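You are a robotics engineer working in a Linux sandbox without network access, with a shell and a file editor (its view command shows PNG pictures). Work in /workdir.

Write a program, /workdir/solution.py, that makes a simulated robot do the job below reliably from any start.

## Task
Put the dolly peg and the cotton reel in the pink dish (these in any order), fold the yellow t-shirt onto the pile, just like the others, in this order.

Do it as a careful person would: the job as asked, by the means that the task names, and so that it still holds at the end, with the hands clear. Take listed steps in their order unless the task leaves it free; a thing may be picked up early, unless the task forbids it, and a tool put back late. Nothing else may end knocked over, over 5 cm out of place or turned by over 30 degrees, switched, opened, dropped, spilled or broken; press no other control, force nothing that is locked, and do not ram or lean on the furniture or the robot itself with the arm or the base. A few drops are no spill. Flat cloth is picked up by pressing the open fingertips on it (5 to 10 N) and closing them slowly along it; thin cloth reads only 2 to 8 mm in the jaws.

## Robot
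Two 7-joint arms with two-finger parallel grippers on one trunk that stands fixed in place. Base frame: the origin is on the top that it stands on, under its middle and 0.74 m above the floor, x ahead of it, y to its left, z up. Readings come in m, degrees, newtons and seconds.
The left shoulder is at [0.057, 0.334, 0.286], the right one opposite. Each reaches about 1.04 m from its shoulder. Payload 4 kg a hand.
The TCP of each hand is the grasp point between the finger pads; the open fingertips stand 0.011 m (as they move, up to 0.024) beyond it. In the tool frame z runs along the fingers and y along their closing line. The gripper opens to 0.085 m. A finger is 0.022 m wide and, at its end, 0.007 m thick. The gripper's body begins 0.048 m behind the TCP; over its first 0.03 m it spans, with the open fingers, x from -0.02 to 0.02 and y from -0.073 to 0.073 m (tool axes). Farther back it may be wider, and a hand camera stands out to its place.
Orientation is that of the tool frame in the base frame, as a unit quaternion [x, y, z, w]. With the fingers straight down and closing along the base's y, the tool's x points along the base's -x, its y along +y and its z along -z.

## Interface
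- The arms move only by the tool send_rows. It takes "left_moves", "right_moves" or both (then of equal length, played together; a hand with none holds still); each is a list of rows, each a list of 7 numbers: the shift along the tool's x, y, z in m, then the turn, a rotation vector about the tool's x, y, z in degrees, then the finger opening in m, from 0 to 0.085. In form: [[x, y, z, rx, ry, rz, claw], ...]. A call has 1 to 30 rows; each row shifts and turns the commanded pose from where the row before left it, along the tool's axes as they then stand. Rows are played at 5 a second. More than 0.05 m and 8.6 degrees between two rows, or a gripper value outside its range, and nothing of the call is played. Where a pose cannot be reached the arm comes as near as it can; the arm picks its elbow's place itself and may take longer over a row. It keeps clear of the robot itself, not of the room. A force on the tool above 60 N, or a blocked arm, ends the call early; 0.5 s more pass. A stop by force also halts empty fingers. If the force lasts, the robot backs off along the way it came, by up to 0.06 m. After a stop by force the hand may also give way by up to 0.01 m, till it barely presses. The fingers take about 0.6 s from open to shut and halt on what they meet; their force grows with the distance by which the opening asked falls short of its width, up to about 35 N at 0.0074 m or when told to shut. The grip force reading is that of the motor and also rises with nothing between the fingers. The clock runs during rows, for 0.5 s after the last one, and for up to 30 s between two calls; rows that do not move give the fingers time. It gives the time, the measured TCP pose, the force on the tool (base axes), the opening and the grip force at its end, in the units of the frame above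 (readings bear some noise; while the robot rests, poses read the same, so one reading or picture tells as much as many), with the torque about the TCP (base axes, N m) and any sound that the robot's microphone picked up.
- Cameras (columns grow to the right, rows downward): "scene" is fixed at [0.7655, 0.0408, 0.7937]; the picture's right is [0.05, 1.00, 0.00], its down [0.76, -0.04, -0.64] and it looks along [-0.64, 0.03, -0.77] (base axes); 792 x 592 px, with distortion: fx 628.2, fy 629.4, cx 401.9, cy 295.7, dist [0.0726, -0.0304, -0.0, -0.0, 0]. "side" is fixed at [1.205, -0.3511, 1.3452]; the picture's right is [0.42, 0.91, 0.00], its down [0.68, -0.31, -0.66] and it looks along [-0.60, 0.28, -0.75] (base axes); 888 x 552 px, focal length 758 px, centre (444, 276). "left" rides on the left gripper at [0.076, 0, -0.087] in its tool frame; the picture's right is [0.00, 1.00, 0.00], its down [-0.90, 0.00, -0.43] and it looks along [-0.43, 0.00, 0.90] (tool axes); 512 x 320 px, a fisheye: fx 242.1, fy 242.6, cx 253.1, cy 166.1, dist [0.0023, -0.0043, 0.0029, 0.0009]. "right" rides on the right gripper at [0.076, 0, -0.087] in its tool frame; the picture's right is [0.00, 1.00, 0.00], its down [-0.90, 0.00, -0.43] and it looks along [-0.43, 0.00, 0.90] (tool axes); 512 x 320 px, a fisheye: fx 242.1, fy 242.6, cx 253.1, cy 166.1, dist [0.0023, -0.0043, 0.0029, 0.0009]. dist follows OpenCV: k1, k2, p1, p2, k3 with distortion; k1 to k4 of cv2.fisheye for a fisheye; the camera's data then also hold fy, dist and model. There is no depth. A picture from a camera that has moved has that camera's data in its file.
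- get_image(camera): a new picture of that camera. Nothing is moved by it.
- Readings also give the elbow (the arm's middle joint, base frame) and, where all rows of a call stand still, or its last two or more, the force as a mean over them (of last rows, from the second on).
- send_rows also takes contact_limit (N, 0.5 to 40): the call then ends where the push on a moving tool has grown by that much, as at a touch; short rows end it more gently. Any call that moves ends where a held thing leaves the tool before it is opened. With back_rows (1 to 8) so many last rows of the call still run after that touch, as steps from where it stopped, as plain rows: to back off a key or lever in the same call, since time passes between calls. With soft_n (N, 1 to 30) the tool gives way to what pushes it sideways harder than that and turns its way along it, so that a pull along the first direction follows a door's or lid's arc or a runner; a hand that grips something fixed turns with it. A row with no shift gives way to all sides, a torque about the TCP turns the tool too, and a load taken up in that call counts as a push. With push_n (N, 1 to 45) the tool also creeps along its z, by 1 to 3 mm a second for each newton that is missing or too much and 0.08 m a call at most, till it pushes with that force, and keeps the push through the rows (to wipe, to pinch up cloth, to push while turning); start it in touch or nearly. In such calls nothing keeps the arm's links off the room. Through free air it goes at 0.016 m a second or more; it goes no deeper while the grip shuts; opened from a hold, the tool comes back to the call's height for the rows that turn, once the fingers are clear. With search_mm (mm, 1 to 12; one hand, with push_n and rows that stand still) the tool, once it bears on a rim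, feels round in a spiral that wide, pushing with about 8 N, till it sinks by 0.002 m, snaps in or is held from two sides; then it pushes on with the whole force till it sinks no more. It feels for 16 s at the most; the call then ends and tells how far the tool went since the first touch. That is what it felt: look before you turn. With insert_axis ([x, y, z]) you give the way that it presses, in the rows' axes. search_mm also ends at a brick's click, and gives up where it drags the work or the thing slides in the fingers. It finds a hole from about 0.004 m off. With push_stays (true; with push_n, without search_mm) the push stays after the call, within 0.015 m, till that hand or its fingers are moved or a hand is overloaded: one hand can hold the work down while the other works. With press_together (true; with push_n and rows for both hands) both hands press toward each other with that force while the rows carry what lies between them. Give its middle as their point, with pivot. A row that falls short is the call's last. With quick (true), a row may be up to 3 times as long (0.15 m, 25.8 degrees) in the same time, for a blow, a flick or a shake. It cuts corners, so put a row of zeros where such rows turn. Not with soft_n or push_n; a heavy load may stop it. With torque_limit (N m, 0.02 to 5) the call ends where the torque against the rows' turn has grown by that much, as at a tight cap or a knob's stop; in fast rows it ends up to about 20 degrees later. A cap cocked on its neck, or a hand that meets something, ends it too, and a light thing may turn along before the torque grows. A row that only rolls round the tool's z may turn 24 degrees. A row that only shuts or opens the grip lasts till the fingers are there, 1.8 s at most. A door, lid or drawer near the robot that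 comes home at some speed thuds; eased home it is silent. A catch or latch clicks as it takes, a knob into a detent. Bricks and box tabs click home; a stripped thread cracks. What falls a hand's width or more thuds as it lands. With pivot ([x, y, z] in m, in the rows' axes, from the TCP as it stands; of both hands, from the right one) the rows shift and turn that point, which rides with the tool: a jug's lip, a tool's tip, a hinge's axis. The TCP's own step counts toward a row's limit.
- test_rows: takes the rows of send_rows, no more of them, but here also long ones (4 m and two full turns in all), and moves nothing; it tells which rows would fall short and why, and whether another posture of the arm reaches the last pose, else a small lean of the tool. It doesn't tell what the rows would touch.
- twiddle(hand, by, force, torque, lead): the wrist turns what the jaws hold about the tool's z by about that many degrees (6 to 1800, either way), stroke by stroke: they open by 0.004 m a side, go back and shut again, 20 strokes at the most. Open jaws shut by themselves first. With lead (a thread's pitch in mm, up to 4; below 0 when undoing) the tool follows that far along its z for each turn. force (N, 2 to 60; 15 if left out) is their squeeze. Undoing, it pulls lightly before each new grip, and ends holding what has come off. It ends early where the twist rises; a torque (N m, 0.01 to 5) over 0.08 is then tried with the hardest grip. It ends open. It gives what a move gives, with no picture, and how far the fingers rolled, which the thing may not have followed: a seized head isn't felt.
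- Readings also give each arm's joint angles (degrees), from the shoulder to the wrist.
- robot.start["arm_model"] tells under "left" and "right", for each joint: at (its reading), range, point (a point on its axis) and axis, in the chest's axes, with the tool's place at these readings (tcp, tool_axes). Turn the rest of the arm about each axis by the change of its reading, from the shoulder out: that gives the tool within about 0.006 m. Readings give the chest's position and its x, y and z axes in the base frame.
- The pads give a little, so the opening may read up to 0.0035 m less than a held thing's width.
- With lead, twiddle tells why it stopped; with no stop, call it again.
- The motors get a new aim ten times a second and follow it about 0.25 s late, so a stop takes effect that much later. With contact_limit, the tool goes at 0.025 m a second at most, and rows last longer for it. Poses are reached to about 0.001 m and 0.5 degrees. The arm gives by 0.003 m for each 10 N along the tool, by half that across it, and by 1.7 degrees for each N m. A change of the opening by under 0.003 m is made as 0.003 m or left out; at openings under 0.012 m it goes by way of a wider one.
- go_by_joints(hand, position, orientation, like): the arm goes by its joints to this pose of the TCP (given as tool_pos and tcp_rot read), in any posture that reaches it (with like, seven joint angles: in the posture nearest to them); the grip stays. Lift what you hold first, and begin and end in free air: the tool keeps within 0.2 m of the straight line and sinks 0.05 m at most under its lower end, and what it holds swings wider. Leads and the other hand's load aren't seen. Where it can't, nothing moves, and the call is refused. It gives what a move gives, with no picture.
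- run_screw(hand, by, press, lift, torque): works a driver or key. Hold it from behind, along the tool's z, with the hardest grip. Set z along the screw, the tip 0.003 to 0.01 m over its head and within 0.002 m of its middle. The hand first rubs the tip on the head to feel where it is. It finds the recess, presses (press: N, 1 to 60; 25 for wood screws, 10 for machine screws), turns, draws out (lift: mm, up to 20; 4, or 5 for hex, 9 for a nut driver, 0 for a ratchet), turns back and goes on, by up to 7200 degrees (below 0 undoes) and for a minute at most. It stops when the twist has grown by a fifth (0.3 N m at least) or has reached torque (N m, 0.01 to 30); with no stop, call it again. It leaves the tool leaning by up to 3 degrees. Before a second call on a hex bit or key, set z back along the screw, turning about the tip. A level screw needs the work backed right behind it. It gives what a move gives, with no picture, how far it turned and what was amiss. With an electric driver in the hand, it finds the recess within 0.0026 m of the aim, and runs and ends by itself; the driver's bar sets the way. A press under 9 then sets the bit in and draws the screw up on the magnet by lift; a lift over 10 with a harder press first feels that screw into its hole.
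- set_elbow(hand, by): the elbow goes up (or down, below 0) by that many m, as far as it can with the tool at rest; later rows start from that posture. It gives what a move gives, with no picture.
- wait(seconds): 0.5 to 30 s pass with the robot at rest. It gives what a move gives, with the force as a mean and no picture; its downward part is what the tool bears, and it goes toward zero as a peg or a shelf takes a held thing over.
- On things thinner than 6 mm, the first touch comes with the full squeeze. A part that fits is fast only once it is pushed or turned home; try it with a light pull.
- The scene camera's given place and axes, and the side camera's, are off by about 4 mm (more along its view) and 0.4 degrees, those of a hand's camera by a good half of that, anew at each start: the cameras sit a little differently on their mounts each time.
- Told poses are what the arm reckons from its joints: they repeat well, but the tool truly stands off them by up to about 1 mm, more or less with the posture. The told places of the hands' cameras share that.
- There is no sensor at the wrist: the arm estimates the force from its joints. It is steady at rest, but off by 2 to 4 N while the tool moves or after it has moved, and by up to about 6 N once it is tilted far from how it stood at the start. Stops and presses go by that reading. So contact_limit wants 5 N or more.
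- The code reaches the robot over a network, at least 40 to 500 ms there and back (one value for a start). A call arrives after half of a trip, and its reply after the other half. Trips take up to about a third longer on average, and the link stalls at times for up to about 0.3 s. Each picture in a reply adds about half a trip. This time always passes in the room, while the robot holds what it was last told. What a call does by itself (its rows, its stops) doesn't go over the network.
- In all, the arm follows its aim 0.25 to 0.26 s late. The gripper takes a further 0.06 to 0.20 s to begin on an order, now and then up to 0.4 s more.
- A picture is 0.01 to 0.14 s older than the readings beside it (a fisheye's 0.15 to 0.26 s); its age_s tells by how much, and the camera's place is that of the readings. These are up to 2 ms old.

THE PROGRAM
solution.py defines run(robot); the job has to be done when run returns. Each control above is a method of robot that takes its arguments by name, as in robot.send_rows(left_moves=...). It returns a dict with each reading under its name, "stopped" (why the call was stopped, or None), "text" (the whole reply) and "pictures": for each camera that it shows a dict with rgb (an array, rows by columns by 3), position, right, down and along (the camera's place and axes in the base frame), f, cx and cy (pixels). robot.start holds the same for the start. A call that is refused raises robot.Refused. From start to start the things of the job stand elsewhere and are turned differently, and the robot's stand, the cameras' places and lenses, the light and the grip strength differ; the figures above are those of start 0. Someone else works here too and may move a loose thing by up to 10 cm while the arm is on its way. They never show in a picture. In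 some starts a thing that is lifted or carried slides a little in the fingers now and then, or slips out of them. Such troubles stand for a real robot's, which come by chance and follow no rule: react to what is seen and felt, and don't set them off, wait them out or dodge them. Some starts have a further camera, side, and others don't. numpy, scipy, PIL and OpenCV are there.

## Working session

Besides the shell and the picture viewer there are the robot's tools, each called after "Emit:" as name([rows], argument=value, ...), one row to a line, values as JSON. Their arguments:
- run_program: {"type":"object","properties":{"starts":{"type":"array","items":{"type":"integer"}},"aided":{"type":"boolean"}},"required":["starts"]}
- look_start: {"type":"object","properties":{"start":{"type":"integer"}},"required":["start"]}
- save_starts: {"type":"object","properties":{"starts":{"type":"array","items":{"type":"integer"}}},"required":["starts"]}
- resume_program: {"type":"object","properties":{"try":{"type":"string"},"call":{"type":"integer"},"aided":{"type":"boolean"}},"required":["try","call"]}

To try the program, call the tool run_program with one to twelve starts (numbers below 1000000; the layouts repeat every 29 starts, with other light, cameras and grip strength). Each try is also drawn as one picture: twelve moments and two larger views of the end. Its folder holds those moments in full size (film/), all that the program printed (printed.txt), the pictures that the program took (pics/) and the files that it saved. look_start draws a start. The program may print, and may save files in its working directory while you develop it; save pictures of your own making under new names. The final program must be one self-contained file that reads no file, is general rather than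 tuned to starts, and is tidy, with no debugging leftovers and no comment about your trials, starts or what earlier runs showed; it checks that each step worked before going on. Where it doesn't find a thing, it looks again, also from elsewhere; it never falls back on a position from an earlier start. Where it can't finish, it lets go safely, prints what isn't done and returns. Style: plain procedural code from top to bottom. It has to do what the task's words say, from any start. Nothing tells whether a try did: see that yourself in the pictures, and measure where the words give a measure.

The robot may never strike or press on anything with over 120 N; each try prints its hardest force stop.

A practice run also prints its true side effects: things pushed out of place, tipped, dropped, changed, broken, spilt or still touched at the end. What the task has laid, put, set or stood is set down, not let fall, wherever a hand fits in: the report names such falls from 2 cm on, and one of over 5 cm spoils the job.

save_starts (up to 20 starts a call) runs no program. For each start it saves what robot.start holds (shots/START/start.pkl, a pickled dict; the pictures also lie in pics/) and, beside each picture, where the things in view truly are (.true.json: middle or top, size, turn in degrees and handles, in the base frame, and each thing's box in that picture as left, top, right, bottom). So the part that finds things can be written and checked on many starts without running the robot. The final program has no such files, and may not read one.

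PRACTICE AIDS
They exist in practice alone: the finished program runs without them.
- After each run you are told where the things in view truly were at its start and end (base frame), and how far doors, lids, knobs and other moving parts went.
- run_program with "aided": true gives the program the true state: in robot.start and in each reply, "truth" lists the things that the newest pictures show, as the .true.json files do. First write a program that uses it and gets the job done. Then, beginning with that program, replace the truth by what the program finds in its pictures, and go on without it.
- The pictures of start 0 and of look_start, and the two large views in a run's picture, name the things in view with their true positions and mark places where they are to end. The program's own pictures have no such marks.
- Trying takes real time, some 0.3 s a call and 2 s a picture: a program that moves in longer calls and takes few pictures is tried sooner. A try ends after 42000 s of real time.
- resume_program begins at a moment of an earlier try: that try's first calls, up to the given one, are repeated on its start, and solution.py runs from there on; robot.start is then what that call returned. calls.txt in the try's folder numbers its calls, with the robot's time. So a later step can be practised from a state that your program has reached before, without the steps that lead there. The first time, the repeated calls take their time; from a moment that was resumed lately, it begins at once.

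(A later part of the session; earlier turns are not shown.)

```bash
cd /workdir; cat sol/2_sight.py sol/3_things.py
```

```text
# ---------------------------------------------------------------- seeing

# Hue from, hue to (0 to 180) and least saturation, once the table is made grey.
COLOURS = {"yellow": (19, 34, 140), "pink": (150, 178, 45), "teal": (70, 96, 70),
           "blue": (97, 125, 55), "wood": (8, 28, 50), "any": (0, 180, 60)}
TABLE_SIZE = (0.71, 1.39)


def pixels_of(picture, points):
    """Where points fall in a hand camera's picture, and whether they are in view."""
    ray = points - np.asarray(picture["position"], np.float32)
    x, y, z = (ray @ np.asarray(picture[axis], np.float32) for axis in ("right", "down", "along"))
    off = np.hypot(x, y) + 1e-9
    angle = np.arctan2(off, z)
    scale = angle * np.polyval([*picture["dist"][::-1], 1], angle ** 2) / off
    column, row = x * scale * picture["f"] + picture["cx"], y * scale * picture["fy"] + picture["cy"]
    height, width = picture["rgb"].shape[:2]
    seen = (angle < 1.05) & (column > 1) & (column < width - 2) & (row > 1) & (row < height - 2)
    return column.astype(np.float32), row.astype(np.float32), seen


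def take_picture(robot, hand):
    """A hand camera's picture with the table made grey and the robot's own parts marked."""
    picture = dict(robot.get_image(camera=hand)["pictures"][hand])
    rgb = picture["rgb"].astype(np.float32)
    if hand not in now["gain"]:
        patch = np.stack(np.meshgrid(np.arange(0.12, 0.43, 0.01), SIDE[hand] * np.arange(-0.2, 0.38, 0.01), [0]), -1)
        column, row, seen = pixels_of(picture, patch.reshape(-1, 3))
        samples = rgb[row[seen].astype(int), column[seen].astype(int)]
        dimmest = samples.min(axis=1)
        now["gain"][hand] = 190 / np.median(samples[dimmest >= np.percentile(dimmest, 75)], axis=0)
    picture["rgb"] = np.clip(rgb * now["gain"][hand], 0, 255).astype(np.uint8)
    hsv = cv2.cvtColor(cv2.blur(picture["rgb"], (3, 3)), cv2.COLOR_RGB2HSV)
    hidden = (hsv[..., 2] < 75) & (hsv[..., 1] < 110)
    _, labels = cv2.connectedComponents(cv2.morphologyEx(hidden.astype(np.uint8), cv2.MORPH_OPEN, np.ones((3, 3))))
    hidden = cv2.dilate((hidden & np.isin(labels, labels[-3][labels[-3] > 0])).astype(np.uint8), np.ones((7, 7)))
    pose, half = now[hand], width_in(hand) / 2
    for sign in (1, -1):
        finger = np.array([[x, sign * y, z] for x in (-0.013, 0.013) for y in (half - 0.002, half + 0.011)
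                           for z in (0.002, -0.05)])
        column, row, _ = pixels_of(picture, pose[:3] + rotation(pose).apply(finger))
        cv2.fillConvexPoly(hidden, cv2.convexHull(np.c_[column, row].astype(np.int32)), 1)
    balls = np.r_[skeleton(OTHER[hand], now[OTHER[hand]])[0], skeleton(hand, pose)[0, 15:]]
    for centre, radius in zip(balls, np.r_[RADII, RADII[15:]]):
        ray = centre - picture["position"]
        if ray @ picture["along"] > 0.2 * np.linalg.norm(ray):
            side = np.cross(ray, picture["down"])
            rim = np.array([side, np.cross(ray, side)])
            rim = unit(np.arange(0, 6.28, 0.4)).T @ (rim / np.linalg.norm(rim, axis=1)[:, None])
            column, row, _ = pixels_of(picture, centre + 1.1 * radius * rim)
            cv2.fillPoly(hidden, [np.c_[column, row].astype(np.int32)], 1)
    picture["hidden"] = hidden
    return picture


def from_above(picture, centre, reach, height, cell):
    """The picture laid onto a level plane around a centre; rows run along x, columns along y."""
    reach = np.broadcast_to(reach, 2)
    x, y = (np.arange(c - r, c + r, cell, dtype=np.float32) for c, r in zip(centre, reach))
    points = np.stack(np.broadcast_arrays(x[:, None], y[None], np.float32(height)), axis=-1)
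    column, row, seen = pixels_of(picture, points)
    rgb = cv2.remap(picture["rgb"], column, row, cv2.INTER_LINEAR)
    seen &= cv2.remap(picture["hidden"], column, row, cv2.INTER_NEAREST) == 0
    low, high = now["table"]
    on_table = ((points[..., :2] > low) & (points[..., :2] < high)).all(axis=-1)
    return {"rgb": rgb, "hsv": cv2.cvtColor(rgb, cv2.COLOR_RGB2HSV), "xy": points[..., :2],
            "seen": seen, "known": seen & on_table, "cell": cell}


def coloured(view, *names):
    hue, saturation, value = np.moveaxis(view["hsv"], -1, 0)
    mask = np.zeros(hue.shape, bool)
    for name in names:
        first, last, least = COLOURS[name]
        mask |= (hue >= first) & (hue <= last) & (saturation >= least)
    return mask & (value > 35) & (saturation > 125 - 0.4 * value) & view["known"]


def grown(view, mask, by):
    size = 2 * max(int(round(abs(by) / view["cell"])), 1) + 1
    disc = cv2.getStructuringElement(cv2.MORPH_ELLIPSE, (size, size))
    return (cv2.dilate if by > 0 else cv2.erode)(mask.astype(np.uint8), disc) > 0


def blobs(view, mask, least_area):
    """The connected parts of a mask that are large enough, largest first."""
    count, labels, stats, _ = cv2.connectedComponentsWithStats(mask.astype(np.uint8))
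    order = sorted(range(1, count), key=lambda k: -stats[k, cv2.CC_STAT_AREA])
    return [labels == k for k in order if stats[k, cv2.CC_STAT_AREA] * view["cell"] ** 2 >= least_area]


def box_of(points):
    """Frame (second axis along the longer side) and size of the least rectangle round points."""
    centre, size, degrees = cv2.minAreaRect(np.asarray(points * 1000, np.float32))
    angle = np.radians(degrees + (90 if size[1] > size[0] else 0))
    return (np.array(centre) / 1000, angle), np.sort(size) / 1000


def painted(view, outline):
    """The mask of an outline given in base coordinates."""
    mask = np.zeros(view["known"].shape, np.uint8)
    corners = (outline - view["xy"][0, 0])[:, ::-1] / view["cell"]
    return cv2.fillPoly(mask, [np.round(corners * 8).astype(np.int32)], 1, shift=3) > 0


def overlap(view, mask, outline):
    shape = painted(view, outline) & view["known"]
    return (shape & mask).sum() / max((shape | mask).sum(), 1)


def match(view, mask, outline, angles, traced=0):
    """The frame in which an outline covers a mask best, and how well (up to 1).

    With traced, only the rim along so many of the outline's first points counts.
    """
    cell = view["cell"]
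    evidence = cv2.GaussianBlur(np.where(mask, 1.0, -1.0 * view["known"]).astype(np.float32), (0, 0), 0.004 / cell)
    best = (-np.inf, None)
    for angle in angles:
        corners = place((np.zeros(2), angle), outline) / cell
        low = np.floor(corners.min(axis=0) - 0.03 / cell)
        stamp, rim = np.zeros((2, *(corners.max(axis=0) + 0.03 / cell - low + 1).astype(int)), np.uint8)
        corners = np.round((corners - low)[:, ::-1] * 8).astype(np.int32)
        stamp = cv2.fillPoly(stamp, [corners], 255, cv2.LINE_AA, 3).astype(np.float32) / 255
        if traced:
            stamp = (2 * stamp - 1) * cv2.polylines(rim, [corners[:traced]], False, 1, int(0.05 / cell), shift=3)
        score = cv2.filter2D(evidence, -1, stamp / np.abs(stamp).sum(), anchor=(0, 0), borderType=cv2.BORDER_CONSTANT)
        spot = np.unravel_index(np.argmax(score), score.shape)
        if score[spot] > best[0]:
            best = (score[spot], (view["xy"][spot] - low * cell, angle))
    return best[1], best[0] if traced else overlap(view, mask, place(best[1], outline))


def edge_profile(views, axis, band):
    """Places along an axis and how sharp a long, straight edge runs across each."""
    profiles = []
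    for view in views:
        shade = cv2.GaussianBlur(np.log(view["rgb"].astype(np.float32) + 10), (0, 0), 0.7)
        step = np.roll(shade, 2, axis) - np.roll(shade, -2, axis)
        step -= (np.roll(step, 4, axis) + np.roll(step, -4, axis)) / 2
        plain = grown(view, view["seen"] & ~coloured(view, "yellow", "pink", "teal"), -0.025)
        across = view["xy"][..., 1 - axis]
        usable = plain & (across > band[0]) & (across < band[1])
        median = np.ma.median(np.ma.masked_where(np.dstack([~usable] * 3), step), axis=1 - axis)
        strength = np.ma.sqrt((median ** 2).sum(axis=-1))
        profiles.append(np.ma.masked_where(usable.sum(axis=1 - axis) * view["cell"] < 0.2, strength))
    places = np.moveaxis(views[0]["xy"][..., axis], axis, 0)[:, 0]
    return places.astype(float), np.ma.stack(profiles).mean(axis=0).filled(0)


def measure_table(pictures):
    """Keep the corners of the table's top, and of the room that the arms may use over it."""
    now["table"] = (np.full(2, -np.inf), np.full(2, np.inf))
    views = [from_above(picture, (0.25, 0), (0.5, 1.15), 0, 0.004) for picture in pictures]
    x, sharp = edge_profile(views, 0, (-0.35, 0.35))
    edges = np.flatnonzero((x > 0.3) & (sharp > 0.07))
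    front = x[edges[0] + np.argmax(sharp[edges[0]:edges[0] + 7])] if len(edges) else 0.5
    y, sharp = edge_profile(views, 1, (front - 0.55, front - 0.01))
    pairs = np.sqrt(sharp + 0.01)
    pairs = pairs[:, None] * pairs * (np.abs(y - y[:, None] - TABLE_SIZE[1]) < 0.018) * (y[:, None] < -0.37) * (y > 0.37)
    right, left = y[list(np.unravel_index(np.argmax(pairs), pairs.shape))]
    floor = np.mean([coloured(view, "wood")[view["xy"][..., 0] > front].sum() for view in views]) * 0.004 ** 2
    now["table"] = (np.array([front - TABLE_SIZE[0], right]), np.array([front, left]))
    now["room"] = (now["table"][0] - 0.02, now["table"][1] + [0.25 if floor > 0.02 else 0.02, 0.03])


# ---------------------------------------------------------------- finding things

DISH_SIZE, DISH_RIM = (0.10, 0.15), 0.035
PILE_SIZE, PACKET_SIZE, PILE_TOP = (0.168, 0.208), (0.176, 0.217), 0.042  # its flat top, and its outline
HEIGHT = {"peg": 0.008, "reel": 0.021, "dish": DISH_RIM, "pile": PILE_TOP, "shirt": 0.025}
POSTS = np.concatenate([centre[:2] + 0.052 * unit(np.arange(0, 6.28, 0.3)).T for centre in (*SHOULDER.values(), TRUNK)])


def survey(robot):
    """Raise both hands, measure the table and keep the pictures for finding things."""
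    for hand in sorted(HANDS, key=lambda name: SIDE[name] * now[name][1]):
        stand_up(robot, hand, rest_pose(hand))
    for outward in (False, True):
        low, high = now["table"]
        extent = {"left": high[1], "right": -low[1]}
        ways = {hand: [([0.42, SIDE[hand] * (max(extent[hand] - 0.4, 0.1) if outward else 0.26), 0.38, 0], 0.0)]
                for hand in HANDS}
        move(robot, ways)
        now["pictures"] += [take_picture(robot, hand) for hand in HANDS]
        measure_table(now["pictures"])
    rest(robot, HANDS)


def rest(robot, hands):
    goals = {hand: rest_pose(hand) for hand in hands if np.abs(now[hand] - rest_pose(hand)).max() > 0.02}
    if goals:
        travel(robot, goals)


def spot(picture, name, centre, reach, cell):
    """Frame of a thing in one picture and how fully it shows, or None."""
    view = from_above(picture, centre, reach, HEIGHT[name], cell)
    if name in ("peg", "reel"):
        large = sum(blobs(view, coloured(view, "yellow", "pink", "teal"), 0.003), np.zeros_like(view["known"])) > 0
        mask = coloured(view, "wood", "blue", "yellow") & ~grown(view, large, 0.005)
        mask = grown(view, grown(view, grown(view, mask, 0.003), -0.006), 0.003) & grown(view, view["known"], -0.004)
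        found = []
        for blob in blobs(view, mask, 0.0005):
            frame, size = box_of(view["xy"][blob])
            blue = (blob & coloured(view, "blue")).sum() / blob.sum()
            low, high = now["table"]
            if (frame[0] < low + [0.08, 0.012]).any() or (frame[0] > high - 0.008).any() or size[1] > 0.13:
                continue
            if "dish" in now and gap_to(now["dish"], DISH_SIZE, frame[0]) < 0:
                continue
            if name == "peg" and blue < 0.05 and size[1] > 0.06 and size[0] < 0.03:
                found.append((frame, 1 - abs(size[1] - 0.096) * 10 - abs(size[0] - 0.016) * 20))
            if name == "reel" and 0.022 < size[0] < 0.05 and (blue > 0.05 or size[1] < 0.065):
                found.append((frame, 0.8 + min(blue, 0.2) - abs(size[0] - 0.034) * 20))
        return max(found, key=lambda entry: entry[1], default=None)
    colour = {"dish": "pink", "pile": "teal", "shirt": "yellow"}[name]
    parts = blobs(view, coloured(view, colour), 0.002 if name == "dish" else 0.008)
    if not parts:
        return None
    mask = grown(view, grown(view, parts[0], 0.02), -0.02)
    frame, size = box_of(view["xy"][mask])
    if name == "shirt":
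        return frame, (grown(view, mask, 0.01) & view["known"]).sum() / grown(view, mask, 0.01).sum()
    view = from_above(picture, frame[0], 0.2, HEIGHT[name], 0.002)
    mask = grown(view, grown(view, coloured(view, colour), 0.004), -0.004)
    if name == "dish":
        points = view["xy"][grown(view, mask, -0.003)]
        mask = painted(view, cv2.convexHull(points.astype(np.float32))[:, 0]) & view["known"] | mask if len(points) else mask
    outline = rectangle(DISH_SIZE if name == "dish" else PILE_SIZE)
    frame, _ = match(view, mask, outline, np.radians(np.arange(0, 180, 9)))
    frame, fit = match(view, mask, outline, frame[1] + np.radians(np.arange(-6, 6.1, 1.5)))
    shape = painted(view, place(frame, outline))
    return frame, fit * (shape & view["known"]).sum() / shape.sum()


def look_pose(hand, point, height, other_pose=None):
    """Pose in which a hand's camera stands about that high over a point, and its cost."""
    outward = bearing(point[:2] - SHOULDER[hand][:2])
    poses = []
    for heading in outward + np.radians(np.arange(-90, 91, 15)):
        for lean in ([0.0, 0.0], *(np.radians(tilt) * unit(outward) for tilt in (-30, -15, 15, 30, 45))):
            pose = np.r_[0, 0, 0, heading, lean]
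            gaze, camera = rotation(pose).apply([[-0.2, 0, 0.98], [0.076, 0, -0.111]])
            pose[:3] = np.r_[point[:2], 0] - gaze * height - camera
            poses.append(pose)
    return easiest(hand, poses, other_pose, 0.1 * np.array(poses)[:, 3] ** 2)


def look_at(robot, hand, point, height):
    """A picture from that high over a point; from higher up, or from where the hand is, if it can't get there."""
    for pose, cost in (look_pose(hand, point, height + more) for more in (0, 0.08, 0.16)):
        if cost < 1.5:
            travel(robot, {hand: pose})
            break
    return take_picture(robot, hand)


def nearest_hand(point):
    return "left" if point[1] > 0 else "right"


def find(robot, name):
    """Frame of a thing, from the pictures at hand or from new ones, checked by a near look."""
    low, high = now["table"]
    lookouts = [(x, y) for x in (0.3, 0.08) for y in np.linspace(low[1] + 0.2, high[1] - 0.2, 4)]
    if name in now["last seen"]:
        last = now["last seen"][name]
        lookouts = sorted([last, *lookouts], key=lambda point: np.linalg.norm(point - last))
    pictures = now["pictures"]
    for lookout in [None, *lookouts]:
        if lookout is not None:
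            rest(robot, [OTHER[nearest_hand(lookout)]])
            pictures = [look_at(robot, nearest_hand(lookout), np.array(lookout), 0.45)]
        found = [spot(picture, name, (low + high) / 2, (high - low) / 2, 0.003) for picture in pictures]
        for frame, _ in sorted(filter(None, found), key=lambda entry: -entry[1])[:2]:
            hand = nearest_hand(frame[0])
            rest(robot, [OTHER[hand]])
            for _ in range(3):
                picture = look_at(robot, hand, frame[0], 0.3 if name in ("peg", "reel", "dish") else 0.42)
                near = spot(picture, name, frame[0], 0.25, 0.002)
                if near is None:
                    break
                moved, frame = np.linalg.norm(near[0][0] - frame[0]), near[0]
                log('near', name, near)
                if near[1] > 0.55 and moved < 0.05:
                    now["latest"], now["last seen"][name] = picture, frame[0]
                    return frame
    return None


def find_pile(robot):
    """The pile's frame, with its second axis running from the collar to the fold."""
    frame = find(robot, "pile")
    if frame is None:
        return None
    view = from_above(now["latest"], frame[0], 0.18, PILE_TOP, 0.0015)
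    shade = np.log(view["rgb"][..., 1].astype(np.float32) + 5)
    lines = np.abs(cv2.GaussianBlur(shade, (0, 0), 1.5) - cv2.GaussianBlur(shade, (0, 0), 5))
    inner = grown(view, coloured(view, "teal"), -0.014)
    across, along = np.moveaxis(local(frame, view["xy"]), -1, 0)
    marks = [lines[inner & (np.abs(across) < 0.055) & (sign * along > 0.04)].mean() for sign in (-1, 1)]
    return frame[0], frame[1] + (0 if marks[0] > marks[1] else np.pi)


# ---------------------------------------------------------------- the peg, the reel and the dish

CARRY_HEIGHT = 0.053
# Place in the dish (across, along), opening to come down with, width in the jaws, and height over the dish.
SMALL = {"reel": ((0.017, 0.027), 0.058, 0.031, CARRY_HEIGHT), "peg": ((-0.017, -0.008), 0.042, 0.015, 0.064)}


def level_way(hand, begin, goal):
    """Poses from one to another that keep its pitch, and so keep what is held level."""
    poses = np.array([part_way(hand, begin, goal, share) for share in np.linspace(0, 1, 13)[1:]])
    poses[:, 4:] = (goal[4:] @ unit(goal[3])) * unit(poses[:, 3]).T
    return poses


def plan_carry(name, frame, dish, hands=HANDS):
    """Hand and poses to take a small thing and to set it in the dish, with the same pitch."""
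    view = from_above(now["latest"], frame[0], 0.1, 0.015, 0.004)
    clutter = view["xy"][coloured(view, "any")]
    clutter = clutter[gap_to(frame, (0.03, 0.11) if name == "peg" else (0.055, 0.055), clutter) > 0]
    lying = name == "peg" or coloured(view, "blue")[gap_to(frame, (0.012, 0.012), view["xy"]) < 0].mean() > 0.7
    grasps = [frame[1]] if lying else np.radians(np.arange(0, 180, 15))
    sets = [dish[1]] if name == "peg" else dish[1] + np.radians([60, 75, 90, 105, 120])
    choices = []
    for hand in hands:
        for pitch in np.radians(np.arange(-45, 46, 7.5)):
            takes = level_poses([*frame[0], 0.004], grasps, [pitch])
            fingers = frame[0] + 0.034 * np.array([unit(takes[:, 3] + turn).T for turn in (np.pi / 2, -np.pi / 2)])
            room = np.linalg.norm(fingers[:, :, None] - clutter, axis=-1).min(axis=(0, 2), initial=1)
            idle = rest_pose(OTHER[hand])
            take, cost = easiest(hand, takes, idle, np.maximum(1 - room / 0.025, 0) ** 2 * 2 + 0.02 * takes[:, 3] ** 2)
            puts = level_poses([*place(dish, SMALL[name][0]), 0.009], sets, [pitch])
            put, more = easiest(hand, puts, idle, 0.03 * (puts[:, 3] - take[3]) ** 2)
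            more += 0.5 * strain(hand, level_way(hand, *(at_height(end, CARRY_HEIGHT) for end in (take, put))), idle).max()
            choices.append((cost + more + 0.8 * (hand != nearest_hand(frame[0] + dish[0])), hand, take, put))
    return min(choices, key=lambda choice: choice[0])[1:]


def follow(pose, old, new):
    """A pose carried along with a thing from one frame to another."""
    turn = new[1] - old[1]
    lean = np.linalg.norm(pose[4:]) * unit(bearing(pose[4:]) + turn)
    return np.r_[place(new, local(old, pose[:2])), pose[2], pose[3] + turn, lean]


def same_way(frame, like):
    """A symmetric thing's frame, turned by half a turn if that brings it nearer to another."""
    return frame[0], like[1] + wrap(frame[1] - like[1], np.pi)


def contents(picture, dish):
    """Area of the wood and thread that show inside the dish."""
    view = from_above(picture, dish[0], 0.12, 0.015, 0.0015)
    inside = gap_to(dish, DISH_SIZE, view["xy"]) < -0.004
    log('contents', (grown(view, coloured(view, "wood", "blue", "yellow"), -0.0015) & inside).sum() * view["cell"] ** 2)
    return (grown(view, coloured(view, "wood", "blue", "yellow"), -0.0015) & inside).sum() * view["cell"] ** 2


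def find_dish(robot):
    """Measure the dish anew and keep its frame."""
    frame = None
    if "dish" in now:
        hand = nearest_hand(now["dish"][0])
        now["latest"] = look_at(robot, hand, now["dish"][0], 0.3)
        found = spot(now["latest"], "dish", now["dish"][0], 0.25, 0.002)
        frame = found[0] if found and found[1] > 0.75 else None
    frame = frame or find(robot, "dish")
    if frame is not None:
        now["dish"] = same_way(frame, now.get("dish", frame))
    return frame is not None


def take_small(robot, name, frame):
    """Grasp the peg or the reel; gives the hand and the pose to set it down in, or None."""
    opening, width = SMALL[name][1:3]
    hand, take, put = plan_carry(name, frame, now["dish"])
    rest(robot, [OTHER[hand]])
    for height in (0.13, 0.06):
        move(robot, {hand: [(at_height(take, height), opening)]})
        now["latest"] = take_picture(robot, hand)
        seen = spot(now["latest"], name, frame[0], 0.16, 0.001)
        if seen is None or np.linalg.norm(seen[0][0] - frame[0]) > 0.02:
            return None
        if height > 0.1:
            frame = seen[0]
            _, take, put = plan_carry(name, frame, now["dish"], [hand])
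    if lower(robot, hand, take):
        set_grip(robot, {hand: [0.0, 0.0]})
        if width - 0.008 < width_in(hand) < width + 0.014:
            return hand, put
        set_grip(robot, {hand: [opening]})
    move(robot, {hand: [(at_height(now[hand], 0.13), None)]})
    return None


def set_in_dish(robot, name, hand, put):
    """Carry what the hand holds low over the table and set it down in the dish."""
    width, over = width_in(hand), SMALL[name][3]
    move(robot, {hand: [(at_height(now[hand], CARRY_HEIGHT), None)]}, pace=0.02)
    for height in (over, 0.17, 0.17, 0.17):
        if width_in(hand) < width - 0.007:
            break
        way = level_way(hand, now[hand], at_height(put, height))
        if height == over:
            way[:, 2] = np.interp(gap_to(now["dish"], DISH_SIZE, way[:, :2]), (0.05, 0.08), (over, CARRY_HEIGHT))
        move(robot, {hand: [(pose, None) for pose in way]}, pace=0.03)
        seen = spot(take_picture(robot, hand), "dish", now["dish"][0], 0.3, 0.002)
        if seen and np.linalg.norm(seen[0][0] - now["dish"][0]) < 0.012:
            break
        if seen and seen[1] > 0.5 and height > over:
            dish = same_way(seen[0], now["dish"])
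            put, now["dish"] = follow(put, now["dish"], dish), dish
    for side in (put, np.r_[2 * now["dish"][0] - put[:2], put[2:]]):  # the other side, if something lies in the way
        if width_in(hand) < width - 0.007:
            break
        if np.linalg.norm(now[hand][:3] - at_height(side, over)[:3]) > 0.01:
            move(robot, {hand: [(at_height(now[hand], over), None), (at_height(side, over), None)]}, pace=0.03)
        if lower(robot, hand, side) or now[hand][2] < 0.022:
            break
    set_grip(robot, {hand: [width + 0.011] * 2})
    move(robot, {hand: [(at_height(now[hand], 0.06), None), (at_height(now[hand], 0.13), width + 0.025)]}, pace=0.025)


def put_in_dish(robot, name):
    """Put the peg or the reel in the dish and see that it lies there."""
    for _ in range(6):
        if not find_dish(robot):
            return False
        before = contents(now["latest"], now["dish"])
        frame = find(robot, name)
        if frame is None:
            return False
        held = take_small(robot, name, frame)
        if held:
            set_in_dish(robot, name, *held)
            rest(robot, [held[0]])
            if find_dish(robot) and contents(now["latest"], now["dish"]) > before + 0.0003:
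                return True
        rest(robot, HANDS)
        now["pictures"] = [take_picture(robot, hand) for hand in HANDS] + now["pictures"][2:]
    return False


def dish_way_gap(start, goal, obstacles):
    """Least gap between the dish, sliding from one frame to another, and some points."""
    return min(gap_to((start[0] + share * (goal[0] - start[0]), start[1] + share * (goal[1] - start[1])),
                      DISH_SIZE, obstacles).min() for share in np.linspace(0.15, 1, 7))


def plan_slide(goals, costs):
    """Hand, rim grip and goal for sliding the dish to the best of some frames."""
    dish, choices = now["dish"], []
    for goal, cost in zip(goals, costs):
        for hand in HANDS:
            for rim, along in (((0.047, -0.025), 0), ((-0.047, -0.025), 0), ((0.01, -0.072), np.pi / 2)):
                grips = level_poses([*place(dish, rim), 0.022], [dish[1] + along], np.radians([-30, -15, 0, 15, 30]))
                idle = rest_pose(OTHER[hand])
                middle = ((dish[0] + goal[0]) / 2, (dish[1] + goal[1]) / 2)
                later = sum(strain(hand, [follow(grip, dish, frame) for grip in grips], idle) for frame in (middle, goal))
                grip, total = easiest(hand, grips, idle, later + 0.03 * grips[:, 3] ** 2)
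                choices.append((cost + total + 0.8 * (hand != nearest_hand(dish[0] + goal[0])), hand, grip, goal))
    return min(choices, key=lambda choice: choice[0])[1:]


def slide_dish(robot, goals, costs):
    """Slide the dish by its rim to one of some frames and see that it got there."""
    for _ in range(4):
        hand, grip, goal = plan_slide(goals, costs)
        rest(robot, [OTHER[hand]])
        move(robot, {hand: [(at_height(grip, 0.14), 0.026)]})
        seen = spot(take_picture(robot, hand), "dish", now["dish"][0], 0.25, 0.002)
        if seen and np.linalg.norm(seen[0][0] - now["dish"][0]) < 0.01:
            move(robot, {hand: [(at_height(grip, 0.055), None)]})
            if lower(robot, hand, grip):
                set_grip(robot, {hand: [0.012, 0.0, 0.0]})
                now["dish stood"].append(now["dish"])
                move(robot, {hand: [(raised(follow(grip, now["dish"], goal), 0.001), None)]}, pace=0.018)
                now["dish"] = (goal[0] + now[hand][:2] - follow(grip, now["dish"], goal)[:2], goal[1])
                set_grip(robot, {hand: [0.024] * 2})
            move(robot, {hand: [(at_height(now[hand], 0.07), None), (at_height(now[hand], 0.13), 0.0)]}, pace=0.025)
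        rest(robot, [hand])
        if not find_dish(robot):
            return False
        if np.linalg.norm(now["dish"][0] - goal[0]) < 0.02 and abs(now["dish"][1] - goal[1]) < 0.2:
            return True
    return False


def make_room(robot, zone, shirt):
    """Slide the dish out of a zone (frame and size), clear of the points of the shirt."""
    dish, (low, high) = now["dish"], now["table"]
    rim, corners = rectangle(DISH_SIZE), place(now["pile"], rectangle(PACKET_SIZE))
    if gap_to(*zone, place(dish, rim)).min() > 0.03:
        return True
    obstacles = np.concatenate([shirt, POSTS, *np.linspace(corners, np.roll(corners, 1, axis=0), 12)])
    options = []
    for x in np.arange(0.1, high[0], 0.025):
        for y in np.arange(low[1] + 0.05, high[1], 0.025):
            for turn in np.radians([0, -30, 30, -60, 60, -90, 90]):
                goal = (np.array([x, y]), dish[1] + turn)
                corners = place(goal, rim)
                if (corners > low + 0.012).all() and (corners < high - 0.012).all():
                    clear = min(gap_to(*zone, corners).min(), 0.07)
                    options.append((25 * (0.07 - clear) + np.linalg.norm(goal[0] - dish[0]) + 0.1 * abs(turn), goal))
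    options.sort(key=lambda option: option[0])
    free = []
    for cost, goal in options:
        fresh = all(np.linalg.norm(goal[0] - other[0]) + 0.07 * abs(goal[1] - other[1]) > 0.05 for _, other in free)
        if fresh and dish_way_gap(dish, goal, obstacles) > 0.012:
            free.append((cost, goal))
            if len(free) == 20:
                break
    return bool(free) and slide_dish(robot, [goal for _, goal in free], [cost for cost, _ in free])


def bring_dish_back(robot, shirt=None):
    """Slide the dish back the way it came, unless points of the shirt lie near that way."""
    stops = [now["dish"], *now["dish stood"][::-1]]
    if shirt is not None and any(dish_way_gap(*leg, shirt) < 0.03 for leg in zip(stops, stops[1:])):
        return False
    if len(stops) > 1 and not (find_dish(robot) and all(slide_dish(robot, [stop], [0]) for stop in stops[1:])):
        del now["dish stood"][len(stops) - 1:]
        return False
    now["dish stood"].clear()
    return True
```

```bash
cd /workdir; sed -n 1,330p sol/4_cloth.py
```

```text
# ---------------------------------------------------------------- handling cloth

PINCH, WIDE_PINCH = 0.04, 0.062  # openings with which the fingertips are pressed on the cloth
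SLOWLY, AT_ONCE = np.array([1, 0.75, 0.5, 0]), np.array([1, 0])  # how they shut from there
TIME_ALLOWED = 1500  # no new attempt at spreading the shirt begins after so many seconds
AFRESH = 300  # about how long it takes to spread a folded shirt out again


def settle(choices, extras):
    """For each hand the least strained of its poses, given the other's; and their cost."""
    poses = {hand: easiest(hand, choices[hand], raised(rest_pose(OTHER[hand]), 9), extras)[0] for hand in choices}
    costs = {}
    for hand in [*choices] * 2:
        poses[hand], costs[hand] = easiest(hand, choices[hand], poses[OTHER[hand]], extras)
    return poses, sum(costs.values())


def plan_pair(spots, heading, routes, orders, skews=(0,), splay=0, tilt=(0, 0)):
    """Cost and poses for both hands to pinch two spots, and their ways from there.

    A route lists places, each with the hand's turn by then. The two pinches are turned apart by
    the splay and each may be askew by one of the skews (degrees), which the hand undoes as it
    rises. A tilt makes one fingertip bear first.
    """
    skew, pitch = (grid.ravel() for grid in np.meshgrid(np.radians(skews), PITCHES))
    starts = []
    for hands in orders:
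        for flips in ((0, 0), (0, 1), (1, 0), (1, 1)):
            choices, square = {}, {}
            for hand, spot, flip, apart in zip(hands, spots, flips, np.radians([-splay, splay])):
                outward = bearing(spot[:2] - SHOULDER[hand][:2])
                roll = wrap(heading - outward, np.pi)
                square[hand] = outward + roll - flip * np.pi * np.sign(roll)
                headings = square[hand] + apart + skew
                ahead, closing = unit(headings).T, unit(headings + np.pi / 2).T
                lean = pitch[:, None] * ahead + np.linalg.norm(tilt) * np.sign(closing @ tilt)[:, None] * closing
                choices[hand] = np.c_[np.tile(spot, (len(skew), 1)), headings, lean]
            takes, cost = settle(choices, 0.8 * skew ** 2)
            ways = {hand: np.array(route) for hand, route in zip(hands, routes)}
            for hand, way in ways.items():
                risen = np.minimum(np.maximum.accumulate(way[:, 2]) / 0.2, 1)
                way[:, 3] += takes[hand][3] + risen * (square[hand] - takes[hand][3])
            starts.append((cost + 0.02 * sum((takes[hand][3] - now[hand][3]) ** 2 for hand in hands), takes, ways))
    best = (np.inf,)
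    for cost, takes, ways in sorted(starts, key=lambda entry: entry[0]):
        if cost < best[0]:
            tracks = plan({hand: [(target, None) for target in way] for hand, way in ways.items()}, takes)
            cost += tightest(tracks) + 0.3 * sum((tracks[hand][-1, 4:6] ** 2).sum() for hand in HANDS)
            best = min(best, (cost, takes, ways), key=lambda entry: entry[0])
    log('pair %.2f' % best[0], *[f'{h} {best[1][h]} -> {best[2][h][-1]}' for h in best[1]])
    return best


def out_of_way(hand, points):
    """A pose for a free hand, near its rest pose but well to the side of some points."""
    poses = np.array([rest_pose(hand) + [x, SIDE[hand] * y, 0, SIDE[hand] * y, 0, 0]
                      for x in (-0.04, 0, 0.08) for y in np.arange(0, 0.5, 0.04)])
    gaps = poses[:, None, :2] - np.array(points)
    gaps = np.hypot(0.5 * gaps[..., 0], np.maximum(SIDE[hand] * gaps[..., 1], 0)).min(axis=1)
    wish = 20 * np.maximum(0.38 - gaps, 0) ** 2 + 0.3 * np.linalg.norm(poses - rest_pose(hand), axis=1)
    return easiest(hand, poses, raised(rest_pose(OTHER[hand]), 9), wish)[0]


def backed(pose, height):
    """A pose drawn back along its fingers to a height."""
    axis = rotation(pose).apply([0, 0, 1])[0]
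    return np.r_[pose[:3] + axis * (height - pose[2]) / axis[2], pose[3:]]


def holding(hands):
    return all(now["grip"][hand] == 0 and width_in(hand) > 0.001 for hand in hands)


def press_and_shut(robot, poses, opening, steps):
    """Press the open fingertips on the cloth and shut them in steps; gives the poses that caught none."""
    move(robot, {hand: [(at_height(now[hand], max(now[hand][2], 0.04)), None), (raised(pose, 0.085), opening),
                        (raised(pose, 0.011 * np.linalg.norm(pose[4:])), opening)] for hand, pose in poses.items()})
    set_grip(robot, {hand: opening * steps for hand in poses}, push_n=8)
    return {hand: pose for hand, pose in poses.items() if width_in(hand) < 0.0015}


def pinch(robot, poses, opening=PINCH):
    """Pinch flat cloth, farther in after a miss; true if all these hands have some."""
    for _ in range(3):
        poses = {hand: pose + [*(0.012 * unit(bearing(now["cloth"] - pose[:2]))), 0, 0, 0, 0]
                 for hand, pose in press_and_shut(robot, poses, opening, SLOWLY).items()}
        if not poses:
            return True
    return False


def pinch_corner(robot, hand, spot, outward, height):
    """Pinch loose cloth, from other sides, deeper and farther in after a miss; true if the hand has some."""
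    lowest = 0.006
    if gap_to(now["pile"], PACKET_SIZE, spot) < 0:
        height, lowest = PILE_TOP + 0.009, PILE_TOP + lowest
    for turn, inset, deeper, steps in ((0, 0, 0, AT_ONCE), (70, 0.008, 0.005, SLOWLY), (-55, 0.022, 0.009, SLOWLY)):
        point = [*(spot - inset * unit(outward)), max(height - deeper, lowest)]
        poses = level_poses(point, outward + np.radians(turn + np.arange(-24, 25, 12)))
        if not press_and_shut(robot, {hand: easiest(hand, poses)[0]}, PINCH, steps):
            return True
    return False


def let_go(robot, hands, sweep=(0, 0), opening=0.03):
    """Open the fingers where they are, brush them along by a sweep and draw them back."""
    set_grip(robot, {hand: [opening] for hand in hands})
    swept = {hand: now[hand] + [*sweep, 0, 0, 0, 0] for hand in HANDS}
    swept = {hand: eased(hand, swept[hand], swept[OTHER[hand]]) for hand in hands}
    clear = {hand: backed(pose, pose[2] + 0.04) for hand, pose in swept.items()}
    move(robot, {hand: [(swept[hand], None), (clear[hand], None), (raised(clear[hand], 0.07), None)] for hand in hands})


def carry(robot, ways, pace=0.045):
    """Take held cloth along ways of bare targets; true if it is still held at their ends."""
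    held = [hand for hand in ways if holding([hand])]
    move(robot, {hand: [(target, None) for target in way] for hand, way in ways.items()}, pace)
    return not now["reply"]["stopped"] and holding(held)


def lay_down(robot, ways, pace, sweep, opening=0.03):
    """Carry cloth to the ends of the ways and let go, brushing the pinched edge onward."""
    onward = unit(bearing(sum(way[-1] - way[-2] for way in ways.values())))
    if not carry(robot, ways, pace):
        return False
    show(robot, 'down')
    let_go(robot, HANDS, sweep * onward, opening)
    return True


def put_down(robot):
    """After a mishap, trail whatever is still held onto the table and let go of it."""
    held = [hand for hand in HANDS if holding([hand])]
    x, y = now["work"]
    if any(now[hand][2] > 0.1 for hand in held):
        ys = {hand: np.clip(now[hand][1], y - 0.2, y + 0.2) for hand in held}
        carry(robot, {hand: [at_height(now[hand][:3], 0.56), [x + 0.17, ys[hand], 0.56], [x + 0.17, ys[hand], 0.42],
                             [x - 0.09, ys[hand], 0.03]] for hand in held})
    low = [hand for hand in HANDS if hand in held or now[hand][2] < 0.1]
    if low:
        let_go(robot, low)


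# ---------------------------------------------------------------- seeing the shirt

# Half the flat shirt, across from its middle and down from its shoulders.
HALF = np.array([(0, 0.018), (0.05, 0), (0.146, 0.022), (0.255, 0.076), (0.215, 0.166), (0.15, 0.14), (0.15, 0.42)])
FOLD = 0.09  # the side folds lie this far from the middle
ONE_SIDE_FOLDED = np.r_[[(-0.05, 0)], HALF, [(0.1, 0.42), (-FOLD, 0.42), (-FOLD, 0.008)]]
HUNG_BY_SLEEVES = np.array([(0.23, 0), (0.22, 0.045), (0.155, 0.075), (0.155, 0.32)])


def cloth_in(pictures, centre, height=0.005):
    """The view from above around a centre, pieced from pictures, and the shirt's mask in it."""
    view = from_above(pictures[0], centre, 0.44, height, 0.002)
    for picture in pictures[1:]:
        more, missing = from_above(picture, centre, 0.44, height, 0.002), ~view["seen"]
        for key in ("rgb", "hsv", "known", "seen"):
            view[key][missing] = more[key][missing]
    parts = blobs(view, grown(view, grown(view, coloured(view, "yellow"), -0.004), 0.004), 0.004)
    mask = np.zeros(view["known"].shape, np.uint8)
    for part in parts:
        printed = coloured(view, "blue") & (cv2.fillConvexPoly(0 * mask, cv2.convexHull(rim_of(part)), 1) > 0)
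        part |= grown(view, grown(view, part | printed, 0.004), -0.004) & grown(view, printed, 0.008)
        cv2.drawContours(mask, [rim_of(part)], 0, 1, -1)
    if parts:
        now["cloth"] = view["xy"][parts[0]].mean(axis=0)
    return view, mask > 0


def rim_of(mask):
    return max(cv2.findContours(mask.astype(np.uint8), cv2.RETR_EXTERNAL, cv2.CHAIN_APPROX_NONE)[0], key=len)


def look_over(robot, centre, height, level=0.005):
    """The view from above and the shirt's mask, from as many places as it takes to show all of it."""
    pictures, aim = [], np.array(centre)
    for _ in range(3):
        hand = nearest_hand(aim)
        aside = out_of_way(OTHER[hand], [aim])
        travel(robot, {hand: look_pose(hand, aim, height, aside)[0], OTHER[hand]: aside})
        pictures.append(take_picture(robot, hand))
        view, mask = cloth_in(pictures, centre, level)
        cuts = blobs(view, grown(view, mask, 0.008) & ~view["seen"], 0.00006)
        if not cuts:
            break
        aim = (aim + view["xy"][cuts[0]].mean(axis=0)) / 2
    return view, mask


def corner_of(view, mask, direction, inset):
    """A spot just inside the mask's farthest point in a direction, and the corner's direction."""
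    points = view["xy"][mask]
    tip = points[np.argmax(points @ direction)]
    outward = bearing(tip - points[np.linalg.norm(points - tip, axis=1) < 0.045].mean(axis=0))
    return tip - inset * unit(outward), outward


def farthest_corner(view, mask, start):
    points = view["xy"][mask] - start
    return corner_of(view, mask, unit(bearing(points[np.argmax(np.linalg.norm(points, axis=1))])), 0.019)


def notch_of(view, mask):
    """A spot just inside the deepest notch of a heap, where its layers part."""
    outline = rim_of(mask)
    hull = cv2.convexHull(outline)
    column, row = max(outline[:, 0], key=lambda point: cv2.pointPolygonTest(hull, point.astype(float), True))
    outward = bearing(view["xy"][row, column] - view["xy"][mask].mean(axis=0))
    return view["xy"][row, column] - V["notch"] * unit(outward), outward


def side_spots(view, mask, frame, far, corners):
    """The spots to pinch the sleeve and the hem corner that are expected at two places, or None."""
    spots = []
    for corner, direction, reach, inset in zip(corners, ((0.94, -0.34), (0.6, 0.8)), (0.09, 0.15), (0.026, 0.022)):
        close = mask & (np.linalg.norm(view["xy"] - place(frame, corner * far), axis=-1) < reach)
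        close &= view["xy"][..., 0] < now["table"][1][0] - 0.006
        if not close.any():
            return None
        spots.append(corner_of(view, close, place((0, frame[1]), direction * far), inset)[0])
    return np.array(spots) if np.linalg.norm(spots[0] - spots[1]) > 0.21 else None


def find_side(view, mask, near):
    """How well the shirt's far side lies spread out, its frame and the spots to pinch its sleeve and hem; or None.

    The collar is looked for on the left if near is 1, and on the right if it is -1.
    """
    coarse = {key: value if key == "cell" else value[::2, ::2] for key, value in view.items()}
    coarse["cell"] *= 2
    far = np.array([-near, 1])
    outline = np.insert(ONE_SIDE_FOLDED, 7, (0.15, 0.3), axis=0) * far
    frame, _ = match(coarse, mask[::2, ::2], outline, np.radians(np.arange(-78, 79, 6) - near * 90), 8)
    frame, fit = match(view, mask, outline, frame[1] + np.radians(np.arange(-4, 4.1, 1)), 8)
    armpit = painted(view, place(frame, np.array([(0.16, 0.155), (0.21, 0.178), (0.16, 0.3)]) * far))
    covered = (armpit & mask).sum() / max(armpit.sum(), 1)
    spots = side_spots(view, mask, frame, far, HALF[[3, 6]])
    if spots is not None: show(robot0(), 'side %d %.2f %.2f %.3f' % (near, fit, covered, np.linalg.norm(spots[0] - spots[1])), view, mask, place(frame, ONE_SIDE_FOLDED * far), spots, cam=near == 1)
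    return None if spots is None or fit < (0.535 if covered < 0.25 else 0.6) else (fit, near, frame, spots)


def find_hung_by_sleeves(view, mask, near):
    """The frame of a shirt that was laid down by both sleeves, and the spots to pinch one side (None if it was not)."""
    outline = np.r_[HUNG_BY_SLEEVES, HUNG_BY_SLEEVES[::-1] * [-1, 1]]
    frame, fit = match(view, mask, outline, np.radians(np.arange(-15, 16, 3)))
    spots = side_spots(view, mask, frame, np.array([-near, 1]), HUNG_BY_SLEEVES[[0, 3]])
    if fit > 0.75: show(robot0(), 'tee %.2f' % fit, view, mask, place(frame, outline), spots, cam=False)
    return frame, spots if fit > V["tee"] else None


def find_laid(view, mask, near):
    """The frame of a shirt, as told by its folded side, and the length of that side."""
    far, points = np.array([-near, 1]), view["xy"][mask]
    frame = (points.mean(axis=0), -near * np.pi / 2)
    for _ in range(2):
        across, along = (local(frame, points) * far).T
        ends = np.percentile(along[across <= np.percentile(across, 25)], [0.5, 99.5])
        marks = np.linspace(ends[0] + 0.04, ends[1] - 0.04, 16)
        edge = np.polyfit(marks, [across[np.abs(along - mark) < 0.004].min(initial=1) for mark in marks], 1)
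        collar, hem = place(frame, np.c_[np.polyval(edge, ends) + FOLD, ends] * far)
        frame = (collar, bearing(hem - collar))
    return frame, ends[1] - ends[0]


def print_shows(view, mask, frame, size):
    """Whether some of the print on the shirt's chest shows within a rectangle."""
    red, _, blue = np.moveaxis(view["rgb"], -1, 0)
    log('print', (mask & view["known"] & (blue > 0.7 * red) & (gap_to(frame, size, view["xy"]) < 0)).sum())
    return (mask & view["known"] & (blue > 0.7 * red) & (gap_to(frame, size, view["xy"]) < 0)).sum() > 8


# ---------------------------------------------------------------- spreading the shirt

def choose_work_place():
    """Keep where the shirt's middle will lie, and the hands for its collar end and its hem."""
    low, high = now["table"]
    side = np.sign(now["pile"][0][1] - (low[1] + high[1]) / 2)
    y = side * min(0.02, (side * place(now["pile"], rectangle(PILE_SIZE))[:, 1]).min() - 0.255)
    if abs(y) > 0.2:
        y = np.sign(y) * max(abs(y), 0.36)  # the near sleeve has to pass the arm's base
    now["work"] = np.array([np.clip(high[0] - 0.258, 0.21 if abs(y) < 0.08 else 0.25, 0.27), y])
    now["hands"] = HANDS if y > -0.2 else HANDS[::-1]


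def hang_and_lay(ends, length, swing=False):
    """Routes that hang the shirt up, that long, in front of the table and draw it inward, to two places.

    A swing inward and out again lets a tucked flap fall open first.
    """
    front = now["table"][1][0]
    out = min(front + 0.1, now["room"][1][0] - 0.07)
    low = length + 0.04 if out < front + 0.05 else 0.3
    steps = [(front - 0.12, 0.56), (out, 0.56)] + [(x, max(low, 0.42)) for x in (out, 0.25, out) if swing] + [(out, low)]
    routes = []
    for x, y in ends:
        drop = x - ends[:, 0].min()
        routes.append([[ahead, y, height - drop] for ahead, height in steps]
                      + [[0.4 * out + 0.6 * ends[:, 0].min() + 0.7 * drop, y, 0.2 - 0.7 * drop], [x, y, 0.02]])
    return routes


def trail(robot, spot, outward, height):
    """Hang the shirt from a spot and trail its end on the table; gives its far corner, or None."""
    (first, second), (x, y) = now["hands"], now["work"]
    side = SIDE[first]
    start, end = np.array([[x + 0.08, y - side * 0.22], [x + 0.08, y + side * 0.28]])
    aside = out_of_way(second, [spot, start])
    travel(robot, {first: at_height(now[first], max(now[first][2], 0.2)), second: aside})
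    way = [[*spot, 0.15], [*(0.6 * spot + 0.4 * start), 0.42], [*start, 0.56], [*end, 0.2]]
    if not (pinch_corner(robot, first, spot, outward, height) and carry(robot, {first: way})):
        return None
    view, mask = cloth_in([look_at(robot, second, start + [0, side * 0.19], 0.4)], now["work"], 0.01)
    mask &= side * (end[1] - view["xy"][..., 1]) > 0.05
    if mask.any(): show(robot, 'trail %.3f' % np.linalg.norm(farthest_corner(view, mask, now[first][:2])[0] - now[first][:2]), view, mask, spots=[farthest_corner(view, mask, now[first][:2])[0], now[first][:2]])
    return farthest_corner(view, mask, now[first][:2]) if mask.any() else None


def draw_out(robot, spot, outward, height):
    """Trail the shirt from one far corner after another till it lies long; take both its ends and lay it down."""
    (first, second), (x, y) = now["hands"], now["work"]
    for wanted in (0.3, 0.28, 0.26, 0):
        corner = trail(robot, spot, outward, height)
        if corner is None:
            return
        (spot, outward), height = corner, 0.01
        if np.linalg.norm(spot - now[first][:2]) > wanted:
            break
```

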